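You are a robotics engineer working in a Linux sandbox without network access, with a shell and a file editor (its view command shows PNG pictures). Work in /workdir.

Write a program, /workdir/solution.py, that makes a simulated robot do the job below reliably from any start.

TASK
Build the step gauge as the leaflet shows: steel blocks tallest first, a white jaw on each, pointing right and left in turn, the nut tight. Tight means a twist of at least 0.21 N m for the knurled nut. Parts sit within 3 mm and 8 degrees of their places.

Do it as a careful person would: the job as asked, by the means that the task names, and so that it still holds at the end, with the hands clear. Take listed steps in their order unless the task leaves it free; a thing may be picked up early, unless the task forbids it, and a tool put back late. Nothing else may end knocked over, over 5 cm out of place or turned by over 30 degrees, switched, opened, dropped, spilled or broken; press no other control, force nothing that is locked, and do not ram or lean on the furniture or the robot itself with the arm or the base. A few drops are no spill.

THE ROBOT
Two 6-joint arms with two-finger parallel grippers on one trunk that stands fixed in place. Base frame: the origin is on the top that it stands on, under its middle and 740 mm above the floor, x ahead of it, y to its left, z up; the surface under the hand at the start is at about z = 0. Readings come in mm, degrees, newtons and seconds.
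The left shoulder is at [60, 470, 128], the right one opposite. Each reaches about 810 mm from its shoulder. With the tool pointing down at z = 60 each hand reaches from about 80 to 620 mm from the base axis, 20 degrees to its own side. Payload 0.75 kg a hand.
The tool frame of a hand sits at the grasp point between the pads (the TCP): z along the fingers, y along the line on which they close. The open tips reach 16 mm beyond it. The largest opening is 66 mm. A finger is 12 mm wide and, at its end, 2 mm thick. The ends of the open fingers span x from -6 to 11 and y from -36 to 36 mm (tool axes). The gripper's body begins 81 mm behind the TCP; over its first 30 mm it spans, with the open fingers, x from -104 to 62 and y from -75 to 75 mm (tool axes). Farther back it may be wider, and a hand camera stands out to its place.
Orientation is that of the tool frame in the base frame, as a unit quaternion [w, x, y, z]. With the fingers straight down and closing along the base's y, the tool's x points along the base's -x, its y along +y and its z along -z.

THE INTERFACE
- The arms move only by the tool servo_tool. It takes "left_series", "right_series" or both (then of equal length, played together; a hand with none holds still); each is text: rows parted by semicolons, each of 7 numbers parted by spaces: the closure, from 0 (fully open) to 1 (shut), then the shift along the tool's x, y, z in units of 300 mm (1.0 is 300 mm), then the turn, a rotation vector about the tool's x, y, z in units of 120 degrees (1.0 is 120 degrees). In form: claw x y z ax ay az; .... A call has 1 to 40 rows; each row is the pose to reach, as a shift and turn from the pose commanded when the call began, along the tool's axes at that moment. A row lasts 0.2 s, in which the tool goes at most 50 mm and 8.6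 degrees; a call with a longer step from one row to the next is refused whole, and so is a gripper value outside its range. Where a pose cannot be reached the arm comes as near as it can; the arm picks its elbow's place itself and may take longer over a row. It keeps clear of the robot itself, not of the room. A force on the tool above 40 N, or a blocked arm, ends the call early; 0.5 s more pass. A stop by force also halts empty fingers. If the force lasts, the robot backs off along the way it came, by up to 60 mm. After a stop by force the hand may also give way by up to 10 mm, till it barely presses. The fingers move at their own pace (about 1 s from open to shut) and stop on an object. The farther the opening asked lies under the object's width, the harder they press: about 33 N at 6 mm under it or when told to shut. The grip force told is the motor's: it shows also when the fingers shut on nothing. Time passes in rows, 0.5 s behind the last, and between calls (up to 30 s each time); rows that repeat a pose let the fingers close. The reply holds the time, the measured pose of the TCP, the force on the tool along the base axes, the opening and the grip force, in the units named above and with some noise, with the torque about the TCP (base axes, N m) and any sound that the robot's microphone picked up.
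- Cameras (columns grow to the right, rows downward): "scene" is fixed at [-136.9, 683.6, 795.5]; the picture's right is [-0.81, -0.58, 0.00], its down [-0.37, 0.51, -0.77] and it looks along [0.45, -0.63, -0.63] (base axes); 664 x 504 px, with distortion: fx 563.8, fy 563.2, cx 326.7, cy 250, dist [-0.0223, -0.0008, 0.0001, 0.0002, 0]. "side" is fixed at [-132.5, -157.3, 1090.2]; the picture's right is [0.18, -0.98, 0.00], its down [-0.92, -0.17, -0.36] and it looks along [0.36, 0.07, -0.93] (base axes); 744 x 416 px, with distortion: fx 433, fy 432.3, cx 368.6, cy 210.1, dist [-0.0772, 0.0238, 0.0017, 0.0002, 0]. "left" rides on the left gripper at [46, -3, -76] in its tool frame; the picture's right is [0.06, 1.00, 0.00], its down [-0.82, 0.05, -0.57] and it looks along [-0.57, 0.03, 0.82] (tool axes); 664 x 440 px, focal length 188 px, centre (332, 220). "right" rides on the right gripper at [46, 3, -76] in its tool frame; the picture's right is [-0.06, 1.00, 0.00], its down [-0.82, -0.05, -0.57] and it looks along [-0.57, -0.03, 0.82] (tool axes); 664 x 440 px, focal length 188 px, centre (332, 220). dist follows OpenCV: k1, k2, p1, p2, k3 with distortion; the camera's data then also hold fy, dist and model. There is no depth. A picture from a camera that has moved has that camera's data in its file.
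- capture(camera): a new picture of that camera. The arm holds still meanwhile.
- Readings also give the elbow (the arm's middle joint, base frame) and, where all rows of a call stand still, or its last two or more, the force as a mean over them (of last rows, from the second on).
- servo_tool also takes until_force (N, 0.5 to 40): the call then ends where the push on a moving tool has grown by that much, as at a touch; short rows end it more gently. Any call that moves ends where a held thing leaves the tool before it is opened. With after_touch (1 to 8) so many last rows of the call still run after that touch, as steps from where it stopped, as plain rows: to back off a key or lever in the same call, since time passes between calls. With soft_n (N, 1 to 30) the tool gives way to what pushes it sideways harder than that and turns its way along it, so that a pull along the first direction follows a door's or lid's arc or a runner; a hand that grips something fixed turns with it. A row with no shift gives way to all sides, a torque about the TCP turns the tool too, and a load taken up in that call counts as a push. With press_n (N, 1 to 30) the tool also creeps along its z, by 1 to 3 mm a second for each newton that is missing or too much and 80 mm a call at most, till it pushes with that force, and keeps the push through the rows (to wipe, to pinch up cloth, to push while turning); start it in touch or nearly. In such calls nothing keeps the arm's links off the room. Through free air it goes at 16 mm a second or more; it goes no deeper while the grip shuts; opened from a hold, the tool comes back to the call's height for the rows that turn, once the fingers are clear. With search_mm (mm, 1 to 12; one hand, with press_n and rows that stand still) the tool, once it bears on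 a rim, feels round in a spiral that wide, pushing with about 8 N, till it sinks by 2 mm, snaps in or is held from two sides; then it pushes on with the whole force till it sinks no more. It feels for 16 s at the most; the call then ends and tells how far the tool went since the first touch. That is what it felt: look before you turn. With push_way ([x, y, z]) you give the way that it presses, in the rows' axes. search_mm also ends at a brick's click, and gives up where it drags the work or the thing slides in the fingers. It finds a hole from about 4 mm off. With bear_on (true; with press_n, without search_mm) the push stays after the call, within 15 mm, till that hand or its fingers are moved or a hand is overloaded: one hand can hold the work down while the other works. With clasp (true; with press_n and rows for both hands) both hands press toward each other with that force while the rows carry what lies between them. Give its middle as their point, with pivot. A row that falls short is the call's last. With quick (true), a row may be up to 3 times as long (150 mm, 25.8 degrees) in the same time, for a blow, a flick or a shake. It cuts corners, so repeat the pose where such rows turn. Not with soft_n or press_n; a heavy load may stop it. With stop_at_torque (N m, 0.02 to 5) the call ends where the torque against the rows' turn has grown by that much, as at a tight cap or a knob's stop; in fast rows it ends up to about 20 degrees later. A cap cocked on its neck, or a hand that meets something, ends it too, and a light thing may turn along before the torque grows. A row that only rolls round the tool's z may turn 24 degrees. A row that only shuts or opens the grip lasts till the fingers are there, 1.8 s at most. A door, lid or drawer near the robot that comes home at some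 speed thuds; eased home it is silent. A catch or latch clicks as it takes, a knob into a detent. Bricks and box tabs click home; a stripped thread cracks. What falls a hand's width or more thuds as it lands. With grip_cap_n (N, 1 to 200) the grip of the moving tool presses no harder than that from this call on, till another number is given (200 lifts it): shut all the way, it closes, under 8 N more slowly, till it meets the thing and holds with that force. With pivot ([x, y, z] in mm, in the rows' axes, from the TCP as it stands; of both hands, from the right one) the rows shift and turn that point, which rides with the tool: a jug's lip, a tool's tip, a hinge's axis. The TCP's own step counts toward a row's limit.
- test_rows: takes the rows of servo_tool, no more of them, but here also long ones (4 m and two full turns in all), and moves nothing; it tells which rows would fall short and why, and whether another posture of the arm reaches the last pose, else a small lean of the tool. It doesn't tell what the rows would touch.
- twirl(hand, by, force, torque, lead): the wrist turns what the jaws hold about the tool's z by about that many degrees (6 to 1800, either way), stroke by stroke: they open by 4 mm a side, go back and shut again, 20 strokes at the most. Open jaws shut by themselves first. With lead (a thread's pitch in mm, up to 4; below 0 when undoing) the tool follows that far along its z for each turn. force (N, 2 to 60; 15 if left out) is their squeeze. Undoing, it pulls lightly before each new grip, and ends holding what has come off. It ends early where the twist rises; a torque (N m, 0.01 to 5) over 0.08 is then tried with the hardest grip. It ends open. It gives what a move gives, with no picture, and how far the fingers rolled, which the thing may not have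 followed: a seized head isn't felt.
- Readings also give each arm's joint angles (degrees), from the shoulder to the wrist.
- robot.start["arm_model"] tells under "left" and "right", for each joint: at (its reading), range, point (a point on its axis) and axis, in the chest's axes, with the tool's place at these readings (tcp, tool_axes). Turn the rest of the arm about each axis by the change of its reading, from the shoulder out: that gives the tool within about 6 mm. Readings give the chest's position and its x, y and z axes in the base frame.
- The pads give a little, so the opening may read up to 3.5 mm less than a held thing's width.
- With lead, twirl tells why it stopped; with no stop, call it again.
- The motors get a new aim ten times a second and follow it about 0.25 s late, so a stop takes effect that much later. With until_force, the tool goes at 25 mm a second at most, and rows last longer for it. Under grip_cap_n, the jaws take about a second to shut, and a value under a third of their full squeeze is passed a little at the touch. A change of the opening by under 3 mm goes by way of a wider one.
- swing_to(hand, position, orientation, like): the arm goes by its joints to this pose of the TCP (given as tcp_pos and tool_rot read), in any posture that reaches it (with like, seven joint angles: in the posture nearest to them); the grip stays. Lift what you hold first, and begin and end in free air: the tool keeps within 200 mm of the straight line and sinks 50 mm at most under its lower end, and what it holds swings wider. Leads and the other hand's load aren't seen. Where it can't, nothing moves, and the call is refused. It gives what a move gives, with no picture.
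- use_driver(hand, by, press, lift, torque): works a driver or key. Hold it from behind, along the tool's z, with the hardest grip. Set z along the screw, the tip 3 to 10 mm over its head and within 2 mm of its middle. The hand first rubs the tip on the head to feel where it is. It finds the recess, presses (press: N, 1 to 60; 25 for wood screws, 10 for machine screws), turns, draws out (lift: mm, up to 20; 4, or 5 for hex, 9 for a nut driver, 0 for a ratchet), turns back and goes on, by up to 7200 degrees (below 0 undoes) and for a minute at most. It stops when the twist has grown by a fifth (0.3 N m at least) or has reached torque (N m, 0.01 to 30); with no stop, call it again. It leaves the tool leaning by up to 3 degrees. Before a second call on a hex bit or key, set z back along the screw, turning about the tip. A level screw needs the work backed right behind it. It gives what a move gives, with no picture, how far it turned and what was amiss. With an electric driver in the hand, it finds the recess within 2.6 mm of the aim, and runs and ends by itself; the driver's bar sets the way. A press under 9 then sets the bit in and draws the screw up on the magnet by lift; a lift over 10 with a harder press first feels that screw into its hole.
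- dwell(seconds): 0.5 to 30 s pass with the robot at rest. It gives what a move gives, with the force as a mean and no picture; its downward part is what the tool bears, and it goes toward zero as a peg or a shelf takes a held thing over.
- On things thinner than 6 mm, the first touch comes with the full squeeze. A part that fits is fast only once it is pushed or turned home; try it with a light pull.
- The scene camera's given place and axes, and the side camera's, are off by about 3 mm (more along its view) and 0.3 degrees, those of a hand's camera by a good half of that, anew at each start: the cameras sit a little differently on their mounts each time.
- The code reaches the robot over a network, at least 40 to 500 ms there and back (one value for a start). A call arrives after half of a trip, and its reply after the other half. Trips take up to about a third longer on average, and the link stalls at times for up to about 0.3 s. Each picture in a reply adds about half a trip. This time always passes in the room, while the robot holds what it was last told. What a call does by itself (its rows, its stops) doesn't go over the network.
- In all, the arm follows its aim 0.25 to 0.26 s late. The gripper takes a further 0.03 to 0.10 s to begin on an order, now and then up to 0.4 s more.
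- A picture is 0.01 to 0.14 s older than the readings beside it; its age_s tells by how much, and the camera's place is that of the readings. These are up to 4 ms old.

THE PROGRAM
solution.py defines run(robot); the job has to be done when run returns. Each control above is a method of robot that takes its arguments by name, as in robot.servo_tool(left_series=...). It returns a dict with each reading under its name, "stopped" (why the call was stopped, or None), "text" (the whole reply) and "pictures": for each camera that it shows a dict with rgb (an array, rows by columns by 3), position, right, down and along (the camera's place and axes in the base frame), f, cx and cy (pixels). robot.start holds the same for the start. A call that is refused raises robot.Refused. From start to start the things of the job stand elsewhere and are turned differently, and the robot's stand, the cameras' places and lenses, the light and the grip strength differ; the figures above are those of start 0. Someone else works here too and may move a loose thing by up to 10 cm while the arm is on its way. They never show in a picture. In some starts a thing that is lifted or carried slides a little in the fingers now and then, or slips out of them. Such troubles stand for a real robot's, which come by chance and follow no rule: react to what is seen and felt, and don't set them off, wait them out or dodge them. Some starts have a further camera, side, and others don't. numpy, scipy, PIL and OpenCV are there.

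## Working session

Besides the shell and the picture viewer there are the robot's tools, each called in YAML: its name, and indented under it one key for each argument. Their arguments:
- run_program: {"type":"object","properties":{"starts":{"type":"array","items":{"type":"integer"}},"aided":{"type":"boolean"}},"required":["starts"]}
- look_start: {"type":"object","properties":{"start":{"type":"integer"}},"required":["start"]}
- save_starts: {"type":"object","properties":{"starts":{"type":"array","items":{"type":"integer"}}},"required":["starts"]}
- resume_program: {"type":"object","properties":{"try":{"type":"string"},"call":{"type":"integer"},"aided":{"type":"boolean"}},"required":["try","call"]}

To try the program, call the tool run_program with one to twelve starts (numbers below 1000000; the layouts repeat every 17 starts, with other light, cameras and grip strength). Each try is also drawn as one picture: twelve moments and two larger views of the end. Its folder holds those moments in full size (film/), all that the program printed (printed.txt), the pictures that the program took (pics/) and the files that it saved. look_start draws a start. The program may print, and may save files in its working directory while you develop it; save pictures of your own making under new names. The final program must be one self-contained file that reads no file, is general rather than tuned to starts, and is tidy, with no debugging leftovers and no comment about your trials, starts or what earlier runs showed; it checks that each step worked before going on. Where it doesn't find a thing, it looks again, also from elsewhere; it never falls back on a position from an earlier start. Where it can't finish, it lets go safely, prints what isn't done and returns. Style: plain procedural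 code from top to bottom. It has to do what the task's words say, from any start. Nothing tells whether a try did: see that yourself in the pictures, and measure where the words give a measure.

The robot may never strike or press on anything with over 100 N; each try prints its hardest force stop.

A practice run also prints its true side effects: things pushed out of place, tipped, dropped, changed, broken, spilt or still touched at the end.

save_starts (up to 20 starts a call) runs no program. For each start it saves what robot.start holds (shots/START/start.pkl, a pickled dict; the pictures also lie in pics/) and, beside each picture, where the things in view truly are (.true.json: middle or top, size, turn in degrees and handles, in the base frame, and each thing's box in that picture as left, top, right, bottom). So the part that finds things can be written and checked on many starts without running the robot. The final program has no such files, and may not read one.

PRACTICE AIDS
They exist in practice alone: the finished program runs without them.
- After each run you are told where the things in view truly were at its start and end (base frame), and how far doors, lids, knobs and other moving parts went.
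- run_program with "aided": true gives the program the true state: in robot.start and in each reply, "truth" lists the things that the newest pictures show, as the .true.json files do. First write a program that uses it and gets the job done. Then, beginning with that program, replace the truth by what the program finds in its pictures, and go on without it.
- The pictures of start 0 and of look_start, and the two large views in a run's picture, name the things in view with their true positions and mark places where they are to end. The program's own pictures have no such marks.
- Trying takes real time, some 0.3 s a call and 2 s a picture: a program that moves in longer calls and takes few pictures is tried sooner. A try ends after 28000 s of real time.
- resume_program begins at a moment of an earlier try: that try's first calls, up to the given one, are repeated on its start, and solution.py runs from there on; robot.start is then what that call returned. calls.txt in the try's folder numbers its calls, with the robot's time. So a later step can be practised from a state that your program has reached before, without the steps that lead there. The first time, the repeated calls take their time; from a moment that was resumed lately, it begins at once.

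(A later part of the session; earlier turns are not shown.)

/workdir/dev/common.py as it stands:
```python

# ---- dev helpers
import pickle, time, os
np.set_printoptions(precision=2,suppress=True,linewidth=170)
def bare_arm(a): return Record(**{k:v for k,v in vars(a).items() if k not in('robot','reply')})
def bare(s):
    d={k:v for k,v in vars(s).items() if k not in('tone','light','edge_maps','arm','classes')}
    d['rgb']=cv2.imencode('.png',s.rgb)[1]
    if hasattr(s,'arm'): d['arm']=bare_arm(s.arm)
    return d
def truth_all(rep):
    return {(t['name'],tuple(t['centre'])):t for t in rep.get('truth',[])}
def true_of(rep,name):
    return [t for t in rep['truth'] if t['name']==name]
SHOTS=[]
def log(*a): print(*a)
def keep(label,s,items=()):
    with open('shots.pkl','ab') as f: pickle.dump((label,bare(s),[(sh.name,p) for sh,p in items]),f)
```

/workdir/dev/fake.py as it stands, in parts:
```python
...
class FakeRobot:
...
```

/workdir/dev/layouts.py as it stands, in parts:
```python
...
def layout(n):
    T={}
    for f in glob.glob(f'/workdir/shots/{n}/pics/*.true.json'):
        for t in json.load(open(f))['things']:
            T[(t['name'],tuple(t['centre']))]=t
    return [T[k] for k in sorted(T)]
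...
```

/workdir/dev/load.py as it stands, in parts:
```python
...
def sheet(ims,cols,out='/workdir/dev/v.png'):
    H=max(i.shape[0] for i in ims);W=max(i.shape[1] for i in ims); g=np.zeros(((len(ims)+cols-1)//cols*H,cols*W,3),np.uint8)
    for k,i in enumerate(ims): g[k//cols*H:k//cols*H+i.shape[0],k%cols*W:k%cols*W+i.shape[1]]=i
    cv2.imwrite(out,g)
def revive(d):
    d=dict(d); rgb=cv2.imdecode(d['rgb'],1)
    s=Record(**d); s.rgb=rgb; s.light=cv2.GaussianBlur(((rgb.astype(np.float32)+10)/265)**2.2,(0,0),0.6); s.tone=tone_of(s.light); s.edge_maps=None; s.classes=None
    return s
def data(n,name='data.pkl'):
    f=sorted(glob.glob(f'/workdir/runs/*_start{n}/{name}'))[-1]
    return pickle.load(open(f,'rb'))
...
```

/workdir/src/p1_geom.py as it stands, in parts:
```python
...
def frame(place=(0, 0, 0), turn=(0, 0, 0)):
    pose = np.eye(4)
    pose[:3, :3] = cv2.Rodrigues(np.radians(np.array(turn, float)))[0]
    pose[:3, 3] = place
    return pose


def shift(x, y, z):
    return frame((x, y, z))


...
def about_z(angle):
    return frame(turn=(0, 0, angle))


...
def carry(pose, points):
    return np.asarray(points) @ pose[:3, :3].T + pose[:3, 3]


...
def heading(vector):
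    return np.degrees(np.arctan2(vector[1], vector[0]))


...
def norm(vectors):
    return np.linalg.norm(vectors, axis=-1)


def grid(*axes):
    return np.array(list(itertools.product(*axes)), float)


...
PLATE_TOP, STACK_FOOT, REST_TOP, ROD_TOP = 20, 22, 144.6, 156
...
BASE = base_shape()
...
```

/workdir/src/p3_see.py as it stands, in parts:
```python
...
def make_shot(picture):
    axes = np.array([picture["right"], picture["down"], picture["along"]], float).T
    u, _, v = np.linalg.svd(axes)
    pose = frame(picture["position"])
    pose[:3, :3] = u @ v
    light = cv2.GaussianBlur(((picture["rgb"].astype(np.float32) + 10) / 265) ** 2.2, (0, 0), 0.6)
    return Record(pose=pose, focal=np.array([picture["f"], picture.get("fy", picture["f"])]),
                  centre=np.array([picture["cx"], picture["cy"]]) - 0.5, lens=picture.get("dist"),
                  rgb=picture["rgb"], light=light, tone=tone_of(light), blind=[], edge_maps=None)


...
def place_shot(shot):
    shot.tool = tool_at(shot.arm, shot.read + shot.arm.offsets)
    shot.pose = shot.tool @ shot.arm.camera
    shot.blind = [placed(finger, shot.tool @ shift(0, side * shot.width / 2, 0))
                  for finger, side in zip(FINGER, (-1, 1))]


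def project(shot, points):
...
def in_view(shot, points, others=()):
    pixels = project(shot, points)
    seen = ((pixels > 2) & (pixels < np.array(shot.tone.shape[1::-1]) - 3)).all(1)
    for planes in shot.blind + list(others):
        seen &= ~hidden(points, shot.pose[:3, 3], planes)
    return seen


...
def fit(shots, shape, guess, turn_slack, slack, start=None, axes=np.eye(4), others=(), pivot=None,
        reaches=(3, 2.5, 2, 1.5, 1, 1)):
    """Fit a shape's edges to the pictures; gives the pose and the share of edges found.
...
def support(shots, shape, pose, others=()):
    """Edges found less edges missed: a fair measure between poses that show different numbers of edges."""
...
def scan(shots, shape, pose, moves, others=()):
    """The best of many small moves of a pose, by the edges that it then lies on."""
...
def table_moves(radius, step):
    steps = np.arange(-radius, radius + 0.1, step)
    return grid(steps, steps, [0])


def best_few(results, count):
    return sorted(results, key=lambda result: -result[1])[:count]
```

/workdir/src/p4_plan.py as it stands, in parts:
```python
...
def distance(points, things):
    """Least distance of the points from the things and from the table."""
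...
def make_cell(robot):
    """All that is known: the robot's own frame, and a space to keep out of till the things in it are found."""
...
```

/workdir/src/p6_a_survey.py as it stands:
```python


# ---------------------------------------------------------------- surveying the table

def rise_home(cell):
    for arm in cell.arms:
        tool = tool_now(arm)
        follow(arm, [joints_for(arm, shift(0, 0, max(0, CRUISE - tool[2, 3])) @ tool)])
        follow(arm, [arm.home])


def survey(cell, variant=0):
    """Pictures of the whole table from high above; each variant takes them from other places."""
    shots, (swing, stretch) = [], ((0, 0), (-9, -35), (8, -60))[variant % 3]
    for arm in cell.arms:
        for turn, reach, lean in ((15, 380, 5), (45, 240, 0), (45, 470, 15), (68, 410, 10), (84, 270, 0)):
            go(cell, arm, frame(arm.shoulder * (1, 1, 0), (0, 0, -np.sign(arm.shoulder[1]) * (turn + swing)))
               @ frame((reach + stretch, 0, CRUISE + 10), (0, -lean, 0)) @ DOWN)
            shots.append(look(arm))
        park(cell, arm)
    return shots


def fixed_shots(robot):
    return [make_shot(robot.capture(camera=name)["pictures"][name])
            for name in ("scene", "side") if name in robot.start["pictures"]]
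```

run_program:
  starts: [34,36,37,39,41,42,45,47,49,50]
  aided: true

```text
start 34: the program ran to its end; ended at 176 s after 63 calls; force stops 0; side effects: none; picture: runs/026_start34/film.png
truly, at the start (base frame, mm): step gauge base middle [249.0, -37.0, 78.0], turned -7.0 degrees; thirty millimetre block middle [367.0, 75.0, 27.0], turned 154.0 degrees; ceramic jaw middle [173.0, -325.0, 5.0], turned -32.0 degrees; twenty-four millimetre block middle [158.0, 200.0, 12.0], turned -124.0 degrees; ceramic jaw middle [215.0, -188.0, 21.0], turned 85.0 degrees; eighteen millimetre block middle [368.0, 168.0, 21.0], turned 152.0 degrees; ceramic jaw middle [379.0, -325.0, 5.0], turned -138.0 degrees; twelve millimetre block middle [125.0, 5.0, 6.0], turned -142.0 degrees; ceramic jaw middle [357.0, -179.0, 17.0], turned -26.0 degrees; knurled nut middle [246.0, -401.0, 9.0], turned -143.0 degrees; block board middle [353.0, 146.0, 6.0], turned -83.0 degrees; jaw board middle [256.0, -177.0, 8.0], turned -84.0 degrees
truly, at the end (base frame, mm): step gauge base middle [249.0, -37.0, 78.0], turned -7.0 degrees; thirty millimetre block middle [367.0, 75.0, 27.0], turned 154.0 degrees; ceramic jaw middle [173.0, -325.0, 5.0], turned -32.0 degrees; twenty-four millimetre block middle [158.0, 200.0, 12.0], turned -124.0 degrees; ceramic jaw middle [215.0, -188.0, 21.0], turned 85.0 degrees; eighteen millimetre block middle [368.0, 168.0, 21.0], turned 152.0 degrees; ceramic jaw middle [379.0, -325.0, 5.0], turned -138.0 degrees; twelve millimetre block middle [125.0, 5.0, 6.0], turned -142.0 degrees; ceramic jaw middle [357.0, -179.0, 17.0], turned -26.0 degrees; knurled nut middle [246.0, -401.0, 9.0], turned -143.0 degrees; jaw board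 middle [256.0, -177.0, 8.0], turned -84.0 degrees; block board middle [353.0, 146.0, 6.0], turned -83.0 degrees; step gauge leaflet middle [564.0, -121.0, 133.0], turned -91.0 degrees
layout 0 scores [0.8 0.8 0.7 0.8 0.8 0.8 0.8 0.8 0.9 0.8] miss 2.9 base [-1.42 -1.82] t 175.3 leaf False

start 36: the program ran to its end; ended at 178 s after 65 calls; force stops 0; side effects: none; picture: runs/026_start36/film.png
truly, at the start (base frame, mm): step gauge base middle [236.0, 18.0, 78.0], turned 22.0 degrees; thirty millimetre block middle [327.0, 240.0, 27.0], turned -78.0 degrees; ceramic jaw middle [131.0, -238.0, 17.0], turned 30.0 degrees; twenty-four millimetre block middle [141.0, 309.0, 12.0], turned -129.0 degrees; ceramic jaw middle [159.0, -101.0, 9.0], turned -117.0 degrees; eighteen millimetre block middle [328.0, 306.0, 21.0], turned 59.0 degrees; ceramic jaw middle [268.0, -158.0, 18.0], turned -155.0 degrees; twelve millimetre block middle [92.0, 148.0, 6.0], turned -174.0 degrees; ceramic jaw middle [400.0, -237.0, 5.0], turned 125.0 degrees; knurled nut middle [26.0, -229.0, 9.0], turned -179.0 degrees; step gauge leaflet middle [534.0, 42.0, 133.0], turned -101.0 degrees; jaw board middle [170.0, -189.0, 8.0], turned -83.0 degrees; block board middle [284.0, 263.0, 6.0], turned -72.0 degrees
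truly, at the end (base frame, mm): step gauge base middle [236.0, 18.0, 78.0], turned 22.0 degrees; thirty millimetre block middle [327.0, 240.0, 27.0], turned -78.0 degrees; ceramic jaw middle [131.0, -238.0, 17.0], turned 30.0 degrees; twenty-four millimetre block middle [141.0, 309.0, 12.0], turned -129.0 degrees; ceramic jaw middle [159.0, -101.0, 9.0], turned -117.0 degrees; eighteen millimetre block middle [328.0, 306.0, 21.0], turned 59.0 degrees; ceramic jaw middle [268.0, -158.0, 18.0], turned -155.0 degrees; twelve millimetre block middle [92.0, 148.0, 6.0], turned -174.0 degrees; ceramic jaw middle [400.0, -237.0, 5.0], turned 125.0 degrees; knurled nut middle [26.0, -229.0, 9.0], turned -179.0 degrees; jaw board middle [170.0, -189.0, 8.0], turned -83.0 degrees; block board middle [284.0, 263.0, 6.0], turned -72.0 degrees; step gauge leaflet middle [534.0, 42.0, 133.0], turned -101.0 degrees
layout 2 scores [0.7 0.7 0.6 0.7 0.7 0.8 0.8 0.7 0.8 0.7] miss 3.9 base [-1.77 -1.24] t 177.5 leaf True

start 37: the program ran to its end; ended at 174 s after 65 calls; force stops 0; side effects: none; picture: runs/026_start37/film.png
truly, at the start (base frame, mm): step gauge base middle [112.0, 134.0, 78.0], turned -97.0 degrees; thirty millimetre block middle [365.0, 212.0, 15.0], turned 91.0 degrees; ceramic jaw middle [205.0, -49.0, 15.0], turned 93.0 degrees; twenty-four millimetre block middle [315.0, 371.0, 24.0], turned -66.0 degrees; ceramic jaw middle [295.0, -23.0, 16.0], turned -120.0 degrees; eighteen millimetre block middle [322.0, 316.0, 21.0], turned -2.0 degrees; ceramic jaw middle [325.0, -152.0, 9.0], turned -27.0 degrees; twelve millimetre block middle [421.0, 234.0, 6.0], turned 120.0 degrees; ceramic jaw middle [376.0, -30.0, 14.0],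 turned -144.0 degrees; knurled nut middle [203.0, -276.0, 9.0], turned -39.0 degrees; jaw board middle [309.0, -72.0, 8.0], turned -101.0 degrees; block board middle [334.0, 364.0, 6.0], turned -117.0 degrees; step gauge leaflet middle [621.0, 65.0, 133.0], turned -80.0 degrees
truly, at the end (base frame, mm): step gauge base middle [112.0, 134.0, 78.0], turned -97.0 degrees; thirty millimetre block middle [365.0, 212.0, 15.0], turned 91.0 degrees; ceramic jaw middle [205.0, -49.0, 15.0], turned 93.0 degrees; twenty-four millimetre block middle [315.0, 371.0, 24.0], turned -66.0 degrees; ceramic jaw middle [295.0, -23.0, 16.0], turned -120.0 degrees; eighteen millimetre block middle [322.0, 316.0, 21.0], turned -2.0 degrees; ceramic jaw middle [325.0, -152.0, 9.0], turned -27.0 degrees; twelve millimetre block middle [421.0, 234.0, 6.0], turned 120.0 degrees; ceramic jaw middle [376.0, -30.0, 14.0], turned -144.0 degrees; knurled nut middle [203.0, -276.0, 9.0], turned -39.0 degrees; jaw board middle [309.0, -72.0, 8.0], turned -101.0 degrees; block board middle [334.0, 364.0, 6.0], turned -117.0 degrees
layout 3 scores [0.8 0.8 0.7 0.8 0.7 0.9 0.9 0.8 0.9 0.9] miss 7.1 base [2.29 0.24] t 174.1 leaf True

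start 39: the program ran to its end; ended at 175 s after 66 calls; force stops 0; side effects: none; picture: runs/026_start39/film.png
truly, at the start (base frame, mm): step gauge base middle [265.0, 110.0, 78.0], turned 96.0 degrees; thirty millimetre block middle [434.0, 304.0, 12.0], turned -174.0 degrees; ceramic jaw middle [189.0, -52.0, 9.0], turned 154.0 degrees; twenty-four millimetre block middle [203.0, 313.0, 12.0], turned 8.0 degrees; ceramic jaw middle [260.0, -28.0, 5.0], turned -80.0 degrees; eighteen millimetre block middle [302.0, 389.0, 21.0], turned -97.0 degrees; ceramic jaw middle [366.0, -74.0, 14.0], turned -66.0 degrees; twelve millimetre block middle [195.0, 260.0, 6.0], turned 144.0 degrees; ceramic jaw middle [388.0, -208.0, 10.0], turned 125.0 degrees; knurled nut middle [153.0, -149.0, 9.0], turned 129.0 degrees; jaw board middle [300.0, -130.0, 8.0], turned -90.0 degrees; step gauge leaflet middle [551.0, 69.0, 133.0], turned -90.0 degrees; block board middle [322.0, 345.0, 6.0], turned -83.0 degrees
truly, at the end (base frame, mm): step gauge base middle [265.0, 110.0, 78.0], turned 96.0 degrees; thirty millimetre block middle [434.0, 304.0, 12.0], turned -174.0 degrees; ceramic jaw middle [189.0, -52.0, 9.0], turned 154.0 degrees; twenty-four millimetre block middle [203.0, 313.0, 12.0], turned 8.0 degrees; ceramic jaw middle [260.0, -28.0, 5.0], turned -80.0 degrees; eighteen millimetre block middle [302.0, 389.0, 21.0], turned -97.0 degrees; ceramic jaw middle [366.0, -74.0, 14.0], turned -66.0 degrees; twelve millimetre block middle [195.0, 260.0, 6.0], turned 144.0 degrees; ceramic jaw middle [388.0, -208.0, 10.0], turned 125.0 degrees; knurled nut middle [153.0, -149.0, 9.0], turned 129.0 degrees; jaw board middle [300.0, -130.0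, 8.0], turned -90.0 degrees; block board middle [322.0, 345.0, 6.0], turned -83.0 degrees; step gauge leaflet middle [551.0, 69.0, 133.0], turned -90.0 degrees
layout 5 scores [0.8 0.8 0.7 0.9 0.8 0.8 0.8 0.7 0.8 0.9] miss 3.3 base [1.75 4.19] t 174.4 leaf True

start 41: the program ran to its end; ended at 180 s after 70 calls; force stops 0; side effects: none; picture: runs/026_start41/film.png
truly, at the start (base frame, mm): step gauge base middle [274.0, 139.0, 78.0], turned 77.0 degrees; thirty millimetre block middle [347.0, 286.0, 27.0], turned 127.0 degrees; ceramic jaw middle [176.0, -110.0, 14.0], turned -170.0 degrees; twenty-four millimetre block middle [183.0, 378.0, 12.0], turned 82.0 degrees; ceramic jaw middle [261.0, -36.0, 5.0], turned -122.0 degrees; eighteen millimetre block middle [304.0, 434.0, 9.0], turned 1.0 degrees; ceramic jaw middle [357.0, -34.0, 5.0], turned 21.0 degrees; twelve millimetre block middle [65.0, 240.0, 6.0], turned -65.0 degrees; ceramic jaw middle [395.0, -131.0, 13.0], turned -11.0 degrees; knurled nut middle [349.0, -232.0, 9.0], turned -145.0 degrees; jaw board middle [300.0, -130.0, 8.0], turned -90.0 degrees; step gauge leaflet middle [550.0, 153.0, 133.0], turned -85.0 degrees; block board middle [288.0, 330.0, 6.0], turned -92.0 degrees
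truly, at the end (base frame, mm): step gauge base middle [274.0, 139.0, 78.0], turned 77.0 degrees; thirty millimetre block middle [347.0, 286.0, 27.0], turned 127.0 degrees; ceramic jaw middle [176.0, -110.0, 14.0], turned -170.0 degrees; twenty-four millimetre block middle [183.0, 378.0, 12.0], turned 82.0 degrees; ceramic jaw middle [261.0, -36.0, 5.0], turned -122.0 degrees; eighteen millimetre block middle [304.0, 434.0, 9.0], turned 1.0 degrees; ceramic jaw middle [357.0, -34.0, 5.0], turned 21.0 degrees; twelve millimetre block middle [65.0, 240.0, 6.0], turned -65.0 degrees; ceramic jaw middle [395.0, -131.0, 13.0], turned -11.0 degrees; knurled nut middle [349.0, -232.0, 9.0], turned -145.0 degrees; jaw board middle [300.0, -130.0, 8.0], turned -90.0 degrees; step gauge leaflet middle [550.0, 153.0, 133.0], turned -85.0 degrees; block board middle [288.0, 330.0, 6.0], turned -92.0 degrees
layout 7 scores [0.8 0.6 0.7 0.8 0.8 0.8 0.8 0.9 0.8 0.8] miss 3.0 base [-4.22 -0.9 ] t 179.6 leaf True

start 42: the program ran to its end; ended at 200 s after 67 calls; force stops 0; side effects: none; picture: runs/026_start42/film.png
truly, at the start (base frame, mm): step gauge base middle [149.0, 83.0, 78.0], turned -60.0 degrees; thirty millimetre block middle [333.0, 261.0, 15.0], turned -121.0 degrees; ceramic jaw middle [140.0, -237.0, 15.0], turned 58.0 degrees; twenty-four millimetre block middle [205.0, 415.0, 24.0], turned 85.0 degrees; ceramic jaw middle [263.0, -250.0, 5.0], turned 55.0 degrees; eighteen millimetre block middle [289.0, 350.0, 12.0], turned 166.0 degrees; ceramic jaw middle [294.0, -41.0, 5.0], turned 12.0 degrees; twelve millimetre block middle [280.0, 190.0, 6.0], turned 55.0 degrees; ceramic jaw middle [375.0, -51.0, 5.0], turned 87.0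 degrees; knurled nut middle [223.0, -287.0, 9.0], turned -139.0 degrees; step gauge leaflet middle [543.0, 130.0, 133.0], turned -94.0 degrees; jaw board middle [229.0, -172.0, 8.0], turned -62.0 degrees; block board middle [195.0, 352.0, 6.0], turned -90.0 degrees
truly, at the end (base frame, mm): step gauge base middle [149.0, 83.0, 78.0], turned -60.0 degrees; thirty millimetre block middle [333.0, 261.0, 15.0], turned -121.0 degrees; ceramic jaw middle [140.0, -237.0, 15.0], turned 58.0 degrees; twenty-four millimetre block middle [205.0, 415.0, 24.0], turned 85.0 degrees; ceramic jaw middle [263.0, -250.0, 5.0], turned 55.0 degrees; eighteen millimetre block middle [289.0, 350.0, 12.0], turned 166.0 degrees; ceramic jaw middle [294.0, -41.0, 5.0], turned 12.0 degrees; twelve millimetre block middle [280.0, 190.0, 6.0], turned 55.0 degrees; ceramic jaw middle [375.0, -51.0, 5.0], turned 87.0 degrees; knurled nut middle [223.0, -287.0, 9.0], turned -139.0 degrees; jaw board middle [229.0, -172.0, 8.0], turned -62.0 degrees; block board middle [195.0, 352.0, 6.0], turned -90.0 degrees; step gauge leaflet middle [543.0, 130.0, 133.0], turned -94.0 degrees
layout 8 scores [0.8 0.8 0.7 0.8 0.9 0.8 0.8 0.8 0.8 0.8] miss 3.2 base [ 0.47 -1.78] t 199.3 leaf True

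start 45: the program ran to its end; ended at 177 s after 66 calls; force stops 0; side effects: none; picture: runs/026_start45/film.png
truly, at the start (base frame, mm): step gauge base middle [217.0, 40.0, 78.0], turned 54.0 degrees; thirty millimetre block middle [485.0, 253.0, 12.0], turned -140.0 degrees; ceramic jaw middle [212.0, -155.0, 5.0], turned -42.0 degrees; twenty-four millimetre block middle [245.0, 310.0, 12.0], turned 24.0 degrees; ceramic jaw middle [313.0, -234.0, 13.0], turned -122.0 degrees; eighteen millimetre block middle [466.0, 351.0, 15.0], turned 92.0 degrees; ceramic jaw middle [424.0, -214.0, 15.0], turned 162.0 degrees; twelve millimetre block middle [301.0, 205.0, 6.0], turned 75.0 degrees; ceramic jaw middle [448.0, -82.0, 5.0], turned -27.0 degrees; knurled nut middle [341.0, -319.0, 9.0], turned 150.0 degrees; jaw board middle [359.0, -170.0, 8.0], turned -85.0 degrees; step gauge leaflet middle [627.0, 39.0, 133.0], turned -90.0 degrees; block board middle [381.0, 349.0, 6.0], turned -78.0 degrees
truly, at the end (base frame, mm): step gauge base middle [217.0, 40.0, 78.0], turned 54.0 degrees; thirty millimetre block middle [485.0, 253.0, 12.0], turned -140.0 degrees; ceramic jaw middle [212.0, -155.0, 5.0], turned -42.0 degrees; twenty-four millimetre block middle [245.0, 310.0, 12.0], turned 24.0 degrees; ceramic jaw middle [313.0, -234.0, 13.0], turned -122.0 degrees; eighteen millimetre block middle [466.0, 351.0, 15.0], turned 92.0 degrees; ceramic jaw middle [424.0, -214.0, 15.0], turned 162.0 degrees; twelve millimetre block middle [301.0, 205.0, 6.0], turned 75.0 degrees; ceramic jaw middle [448.0, -82.0, 5.0], turned -27.0 degrees; knurled nut middle [341.0, -319.0, 9.0], turned 150.0 degrees; jaw board middle [359.0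, -170.0, 8.0], turned -85.0 degrees; block board middle [381.0, 349.0, 6.0], turned -78.0 degrees; step gauge leaflet middle [627.0, 39.0, 133.0], turned -90.0 degrees
layout 11 scores [0.9 0.8 0.7 0.8 0.8 0.7 0.8 0.7 0.7 0.8] miss 3.2 base [-0.69 -0.49] t 176.8 leaf True

start 47: the program ran to its end; ended at 186 s after 68 calls; force stops 0; side effects: none; picture: runs/026_start47/film.png
truly, at the start (base frame, mm): step gauge base middle [330.0, 92.0, 78.0], turned 11.0 degrees; thirty millimetre block middle [353.0, 221.0, 15.0], turned 37.0 degrees; ceramic jaw middle [240.0, -248.0, 5.0], turned -95.0 degrees; twenty-four millimetre block middle [292.0, 385.0, 24.0], turned 5.0 degrees; ceramic jaw middle [154.0, -37.0, 19.0], turned -12.0 degrees; eighteen millimetre block middle [326.0, 246.0, 12.0], turned -7.0 degrees; ceramic jaw middle [228.0, -30.0, 20.0], turned 93.0 degrees; twelve millimetre block middle [125.0, 98.0, 6.0], turned -152.0 degrees; ceramic jaw middle [311.0, -104.0, 9.0], turned 53.0 degrees; knurled nut middle [363.0, -225.0, 9.0], turned 114.0 degrees; jaw board middle [199.0, -48.0, 8.0], turned -86.0 degrees; step gauge leaflet middle [555.0, 49.0, 133.0], turned -93.0 degrees; block board middle [336.0, 344.0, 6.0], turned -108.0 degrees
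truly, at the end (base frame, mm): step gauge base middle [330.0, 92.0, 78.0], turned 11.0 degrees; thirty millimetre block middle [353.0, 221.0, 15.0], turned 37.0 degrees; ceramic jaw middle [240.0, -248.0, 5.0], turned -95.0 degrees; twenty-four millimetre block middle [292.0, 385.0, 24.0], turned 5.0 degrees; ceramic jaw middle [154.0, -37.0, 19.0], turned -12.0 degrees; eighteen millimetre block middle [326.0, 246.0, 12.0], turned -7.0 degrees; ceramic jaw middle [228.0, -30.0, 20.0], turned 93.0 degrees; twelve millimetre block middle [125.0, 98.0, 6.0], turned -152.0 degrees; ceramic jaw middle [311.0, -104.0, 9.0], turned 53.0 degrees; knurled nut middle [363.0, -225.0, 9.0], turned 114.0 degrees; step gauge leaflet middle [555.0, 49.0, 133.0], turned -93.0 degrees; jaw board middle [199.0, -48.0, 8.0], turned -86.0 degrees; block board middle [336.0, 344.0, 6.0], turned -108.0 degrees
layout 13 scores [0.8 0.8 0.7 0.8 0.9 0.9 0.8 0.8 0.9 0.8] miss 2.4 base [ 1.53 -0.62] t 185.2 leaf True

start 49: the program ran to its end; ended at 175 s after 68 calls; force stops 0; side effects: none; picture: runs/026_start49/film.png
truly, at the start (base frame, mm): step gauge base middle [338.0, -53.0, 78.0], turned 39.0 degrees; thirty millimetre block middle [283.0, 182.0, 27.0], turned -159.0 degrees; ceramic jaw middle [227.0, -284.0, 9.0], turned 52.0 degrees; twenty-four millimetre block middle [350.0, 320.0, 12.0], turned -148.0 degrees; ceramic jaw middle [296.0, -153.0, 5.0], turned 180.0 degrees; eighteen millimetre block middle [401.0, 350.0, 9.0], turned -44.0 degrees; ceramic jaw middle [382.0, -263.0, 21.0], turned -74.0 degrees; twelve millimetre block middle [228.0, 244.0, 18.0], turned -161.0 degrees; ceramic jaw middle [424.0, -220.0, 21.0], turned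 -82.0 degrees; knurled nut middle [251.0, -403.0, 9.0], turned -102.0 degrees; block board middle [255.0, 205.0, 6.0], turned -93.0 degrees; jaw board middle [358.0, -270.0, 8.0], turned -74.0 degrees; step gauge leaflet middle [632.0, 83.0, 133.0], turned -78.0 degrees
truly, at the end (base frame, mm): step gauge base middle [338.0, -53.0, 78.0], turned 39.0 degrees; thirty millimetre block middle [283.0, 182.0, 27.0], turned -159.0 degrees; ceramic jaw middle [227.0, -284.0, 9.0], turned 52.0 degrees; twenty-four millimetre block middle [350.0, 320.0, 12.0], turned -148.0 degrees; ceramic jaw middle [296.0, -153.0, 5.0], turned 180.0 degrees; eighteen millimetre block middle [401.0, 350.0, 9.0], turned -44.0 degrees; ceramic jaw middle [382.0, -263.0, 21.0], turned -74.0 degrees; twelve millimetre block middle [228.0, 244.0, 18.0], turned -161.0 degrees; ceramic jaw middle [424.0, -220.0, 21.0], turned -82.0 degrees; knurled nut middle [251.0, -403.0, 9.0], turned -102.0 degrees; jaw board middle [358.0, -270.0, 8.0], turned -74.0 degrees; block board middle [255.0, 205.0, 6.0], turned -93.0 degrees; step gauge leaflet middle [632.0, 83.0, 133.0], turned -78.0 degrees
layout 15 scores [0.8 0.7 0.7 0.7 0.7 0.7 0.7 0.7 0.8 0.7] miss 3.5 base [ 2.73 -3.11] t 175.3 leaf True

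start 50: the program ran to its end; ended at 181 s after 67 calls; force stops 0; side effects: none; picture: runs/026_start50/film.png
truly, at the start (base frame, mm): step gauge base middle [132.0, 44.0, 78.0], turned -101.0 degrees; thirty millimetre block middle [249.0, 210.0, 27.0], turned -76.0 degrees; ceramic jaw middle [48.0, -189.0, 5.0], turned 114.0 degrees; twenty-four millimetre block middle [74.0, 318.0, 12.0], turned -114.0 degrees; ceramic jaw middle [152.0, -260.0, 5.0], turned 177.0 degrees; eighteen millimetre block middle [213.0, 304.0, 21.0], turned 110.0 degrees; ceramic jaw middle [178.0, -99.0, 10.0], turned 75.0 degrees; twelve millimetre block middle [-30.0, 158.0, 6.0], turned -15.0 degrees; ceramic jaw middle [250.0, -74.0, 5.0], turned 162.0 degrees; knurled nut middle [197.0, -314.0, 9.0], turned -127.0 degrees; block board middle [206.0, 231.0, 6.0], turned -70.0 degrees; jaw board middle [201.0, -173.0, 8.0], turned -89.0 degrees; step gauge leaflet middle [481.0, -21.0, 133.0], turned -78.0 degrees
truly, at the end (base frame, mm): step gauge base middle [132.0, 44.0, 78.0], turned -101.0 degrees; thirty millimetre block middle [249.0, 210.0, 27.0], turned -76.0 degrees; ceramic jaw middle [48.0, -189.0, 5.0], turned 114.0 degrees; twenty-four millimetre block middle [74.0, 318.0, 12.0], turned -114.0 degrees; ceramic jaw middle [152.0, -260.0, 5.0], turned 177.0 degrees; eighteen millimetre block middle [213.0, 304.0, 21.0], turned 110.0 degrees; ceramic jaw middle [178.0, -99.0, 10.0], turned 75.0 degrees; twelve millimetre block middle [-30.0, 158.0, 6.0], turned -15.0 degrees; ceramic jaw middle [250.0, -74.0, 5.0], turned 162.0 degrees; knurled nut middle [197.0, -314.0, 9.0], turned -127.0 degrees; jaw board middle [201.0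, -173.0, 8.0], turned -89.0 degrees; step gauge leaflet middle [481.0, -21.0, 133.0], turned -78.0 degrees; block board middle [206.0, 231.0, 6.0], turned -70.0 degrees
layout 16 scores [0.8 0.7 0.9 0.8 0.7 0.9 0.8 0.7 0.8 0.8] miss 2.3 base [4.85 0.61] t 180.2 leaf True
```

```bash
cd /workdir && cat >> src/p6_a_survey.py <<'E'


MAP_STEP = 3
MAP_X, MAP_Y = np.arange(-120, 780, MAP_STEP), np.arange(-570, 571, MAP_STEP)
MAP_POINTS = grid(MAP_X, MAP_Y, [0])
TABLE, WOOD, BRASS, PALE, DARK, ELSE = range(6)
# Red and blue against green, in logarithms and as they differ from the table's top.
TINTS = np.array([(0, 0), (0.55, -0.13), (0.5, -0.57), (0.28, 0.21)], np.float32)


def materials(shot):
    """What each pixel shows, by its colour beside the table's."""
    if shot.materials is None:
        red, green, blue = np.log(shot.rgb.astype(np.float32) + 10).transpose(2, 0, 1)
        colour = cv2.GaussianBlur(np.dstack([red - green, blue - green, green]), (0, 0), 0.7)
        points = MAP_POINTS[(MAP_POINTS[:, 0] > 0) & (MAP_POINTS[:, 0] < 450)][::37]
        column, row = project(shot, points[facing(shot, points)]).astype(int).T
        samples = colour[row, column]
        colour -= np.median(samples[samples[:, 0] < np.percentile(samples[:, 0], 10) + 0.1], 0)
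        apart = norm(colour[:, :, None, :2] - TINTS)
        shot.materials = np.where(apart.min(2) > 0.35, ELSE, apart.argmin(2))
        shot.materials[(shot.materials == PALE) & (colour[..., 2] < -0.15)] = DARK
    return shot.materials


def facing(shot, points, others=()):
    """Which points a picture shows at a useful angle."""
    rays = points - shot.pose[:3, 3]
    good = rays @ getattr(shot, "tool", shot.pose)[:3, 2] > 0.57 * norm(rays)
    good[good] = in_view(shot, points[good], others)
    return good


def overhead(shots, height, others=()):
    """For each material, a map of the share of pictures that show it at this height; and where none shows anything."""
    points = MAP_POINTS + (0, 0, height)
    votes = np.zeros((len(points), ELSE + 1), np.float32)
    for shot in shots:
        seen = np.flatnonzero(facing(shot, points, others))
        column, row = project(shot, points[seen]).round().astype(int).T
        votes[seen, materials(shot)[row, column]] += (400 / norm(points[seen] - shot.pose[:3, 3])) ** 6
    total = votes.sum(1).reshape(len(MAP_X), -1)
    return votes.T.reshape(-1, *total.shape) / (total + 1e-9), total == 0


def rectangle_fits(field, length, width, rim):
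    """For each place of a map, how well a rectangle stands out there from its rim, and at which angle."""
    reach = int((np.hypot(length, width) / 2 + 2 * rim) / MAP_STEP)
    offsets = grid(*[np.arange(-reach, reach + 1) * MAP_STEP] * 2, [0])
    angles, responses = np.arange(0, 180, 4), []
    for angle in angles:
        out = (np.abs(carry(about_z(-angle), offsets)[:, :2]) - (length / 2, width / 2)).max(1)
        inner, outer = out < 0, (out > 0.2 * rim) & (out < rim)
        kernel = (inner / inner.sum() - outer / outer.sum()).reshape(2 * reach + 1, -1)
        responses.append(cv2.filter2D(field.astype(np.float32), -1, kernel, borderType=cv2.BORDER_CONSTANT))
    return np.max(responses, 0).ravel(), angles[np.argmax(responses, 0).ravel()]


def rectangles(field, length, width, rim, count=1):
    """The poses and strengths of the best rectangles of this size in a map."""
    response, angles = rectangle_fits(field, length, width, rim)
    found = []
    for _ in range(count):
        k = response.argmax()
        found.append((frame(MAP_POINTS[k], (0, 0, angles[k])), response[k]))
        response[norm(MAP_POINTS - MAP_POINTS[k]) < width] = -1
    return found


def fit_flat(shots, shape, guess, radius, others=()):
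    """Fit a thing that stands on the table, from a rough guess."""
    found = [scan(shots, shape, guess @ about_z(angle), table_moves(radius, 2), others) for angle in range(-6, 7, 2)]
    return best_few([fit(shots, shape, pose, (0.3, 0.3, 4), (8, 8, 2), others=others)
                     for pose, _ in best_few(found, 2)], 1)[0]


def flat(pose):
    return frame((*pose[:2, 3], 0), (0, 0, heading(pose[:, 0])))


def spot_base(cell, shot):
    """The base's pose by one picture, and how well its edges are found."""
    shares, _ = overhead([shot], PLATE_TOP - 5)
    field = shares[DARK] - 0.5 * shares[TABLE]
    fits = [fit_flat([shot], BASE, pose @ about_z(flip), 12)
            for pose, strength in rectangles(field, 120, 75, 20, 3) for flip in (0, 180)
            if strength > 0.5 and distance(pose[None, :3, 3] + (0, 0, 50), cell.frame) > 30]
    return max(fits, key=lambda result: support([shot], BASE, result[0]), default=(None, 0))


def spot_leaflet(shots):
    shares, _ = overhead(shots, 0)
    field = shares[PALE] - shares[TABLE] - shares[WOOD]
    pose, _ = rectangles(field, 420, 193, 30)[0]
    return pose if pose[:3, 1] @ pose[:3, 3] > 0 else pose @ about_z(180)
E
sed -i 's/blind=\[\], edge_maps=None)/blind=[], edge_maps=None, materials=None)/' src/p3_see.py
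sed -i "s/s.classes=None/s.materials=None/" dev/load.py; sed -i "s/'classes')/'materials')/" dev/common.py
cat >> dev/load.py <<'E'
SV=(34,36,37,39,41,42,45,47,49,50)
def svdata(n,calibrated):
    D=data(n,'sv.pkl'); D['survey']=[revive(d) for d in D['survey']]; D['fixed']=[revive(d) for d in D['fixed']]; D['cal']=[revive(d) for d in D['cal']]
    if calibrated:
        for s in D['survey']+D['cal']: s.arm=[a for a in D['arms'] if a.name==s.arm.name][0]; place_shot(s)
    sys.path.insert(0,'/workdir'); from dev.layouts import layout
    T={(t['name'],tuple(t['centre'])):t for t in layout(D['layout'])+D['truth']}; D['truth']=list(T.values())
    if D['layout']==0: D['truth'].append(dict(name='step gauge leaflet',centre=[564,-121,133],yaw=-91))
    if D['layout']==16: D['truth']+=[dict(name='step gauge leaflet',centre=[481,-21,133],yaw=-78),dict(name='jaw board',centre=[201,-173,8],yaw=-89)]
    D['pose']=lambda name:[shift(*t['centre'][:2],0)@about_z(t['yaw']) for t in D['truth'] if name in t['name']][0]
    return D
def err(a,b,mod=360): return '(%.0f,%.0f|%.1f)'%(*(a-b)[:2,3],(heading(a[:,0])-heading(b[:,0])+mod/2)%mod-mod/2)
COL=np.array([(60,120,60),(40,110,200),(0,220,255),(255,255,255),(40,40,40),(0,0,200)],float)
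def mapim(sh): return np.tensordot(sh,COL,(0,0)).astype(np.uint8)[::-1,::-1].copy()
E
cat > dev/d1.py <<'E'
exec(open('/workdir/dev/load.py').read()); exec(open('/workdir/dev/fake.py').read())
cell=make_cell(FakeRobot(0)); ims=[]
for n in SV:
    D=svdata(n,False); t0=time.time()
    o=''
    for s in D['fixed']+[D['survey'][k] for k in (2,3,7,8)]:
        p,sc=spot_base(cell,s); o+=' %s%.2f'%(err(p,D['pose']('base')) if p is not None else '-',sc)
    t1=time.time(); L=spot_leaflet(D['survey'])
    print(n,o,'leaf',err(L,D['pose']('leaf')),'%.1f %.1f'%(t1-t0,time.time()-t1))
    ims.append(mapim(overhead(D['survey'],0)[0]))
sheet(ims,5)
E
OMP_NUM_THREADS=1 python3 dev/d1.py
```

```text
34  (-8,-8|0.1)0.77 (-2,-3|0.1)0.69 (12,10|0.1)0.69 (14,-1|-0.4)0.72 (13,17|-1.1)0.74 (9,17|-1.4)0.77 leaf (15,-2|-1.0) 4.9 1.5
36  (-2,-2|0.1)0.77 (2,-5|-0.2)0.77 (5,10|-1.4)0.65 (7,2|-1.3)0.59 (231,-96|57.0)0.42 (9,29|3.6)0.53 leaf (12,21|5.0) 4.8 1.6
37  (-1,-5|-1.1)0.81 (6,-0|0.6)0.71 (470,-229|-161.4)0.37 (-15,3|-176.2)0.59 (492,-223|21.8)0.61 (527,-230|-77.7)0.59 leaf (-6,13|4.0) 4.8 1.6
39  (10,6|0.0)0.53 (-0,1|-0.4)0.55 (-22,-40|-89.5)0.63 (-10,-10|-0.6)0.57 (-2,-23|1.3)0.73 (5,-17|2.3)0.76 leaf (-2,-12|2.0) 4.7 1.9
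41  (-6,6|-0.1)0.80 (-1,3|0.1)0.68 (245,-184|-173.2)0.38 (13,-15|-1.4)0.53 (-23,12|2.9)0.86 (-23,13|1.3)0.83 leaf (8,6|-3.0) 5.0 1.7
42  (10,10|0.2)0.78 (2,2|0.6)0.67 (337,-88|143.2)0.51 (19,16|-3.6)0.54 (-4,9|0.5)0.87 (-2,5|-0.1)0.79 leaf (6,5|-2.0) 5.0 1.5
45  (-4,4|1.0)0.81 (6,5|0.7)0.69 (339,-184|-146.0)0.46 (-6,-1|-1.5)0.75 (4,20|-2.3)0.78 (3,10|-2.4)0.68 leaf (0,-3|2.0) 5.1 1.6
47  (9,-12|0.5)0.77 (7,3|0.5)0.76 (6,5|-1.1)0.67 (9,-4|-1.6)0.69 (9,8|-2.1)0.87 (10,-1|-2.3)0.87 leaf (6,-4|1.0) 5.6 1.7
49  (-5,-4|-0.6)0.79 (4,1|0.1)0.71 (5,11|-0.8)0.60 (11,2|-1.1)0.64 (-17,1|2.6)0.69 (-16,7|3.4)0.56 leaf (-5,19|-2.0) 5.1 1.8
50  (5,-1|0.5)0.78 (-4,5|0.3)0.59 -0.00 (-2,15|-2.1)0.69 (325,-220|-156.3)0.50 (-3,3|1.7)0.78 leaf (-4,3|2.0) 4.9 1.5
```

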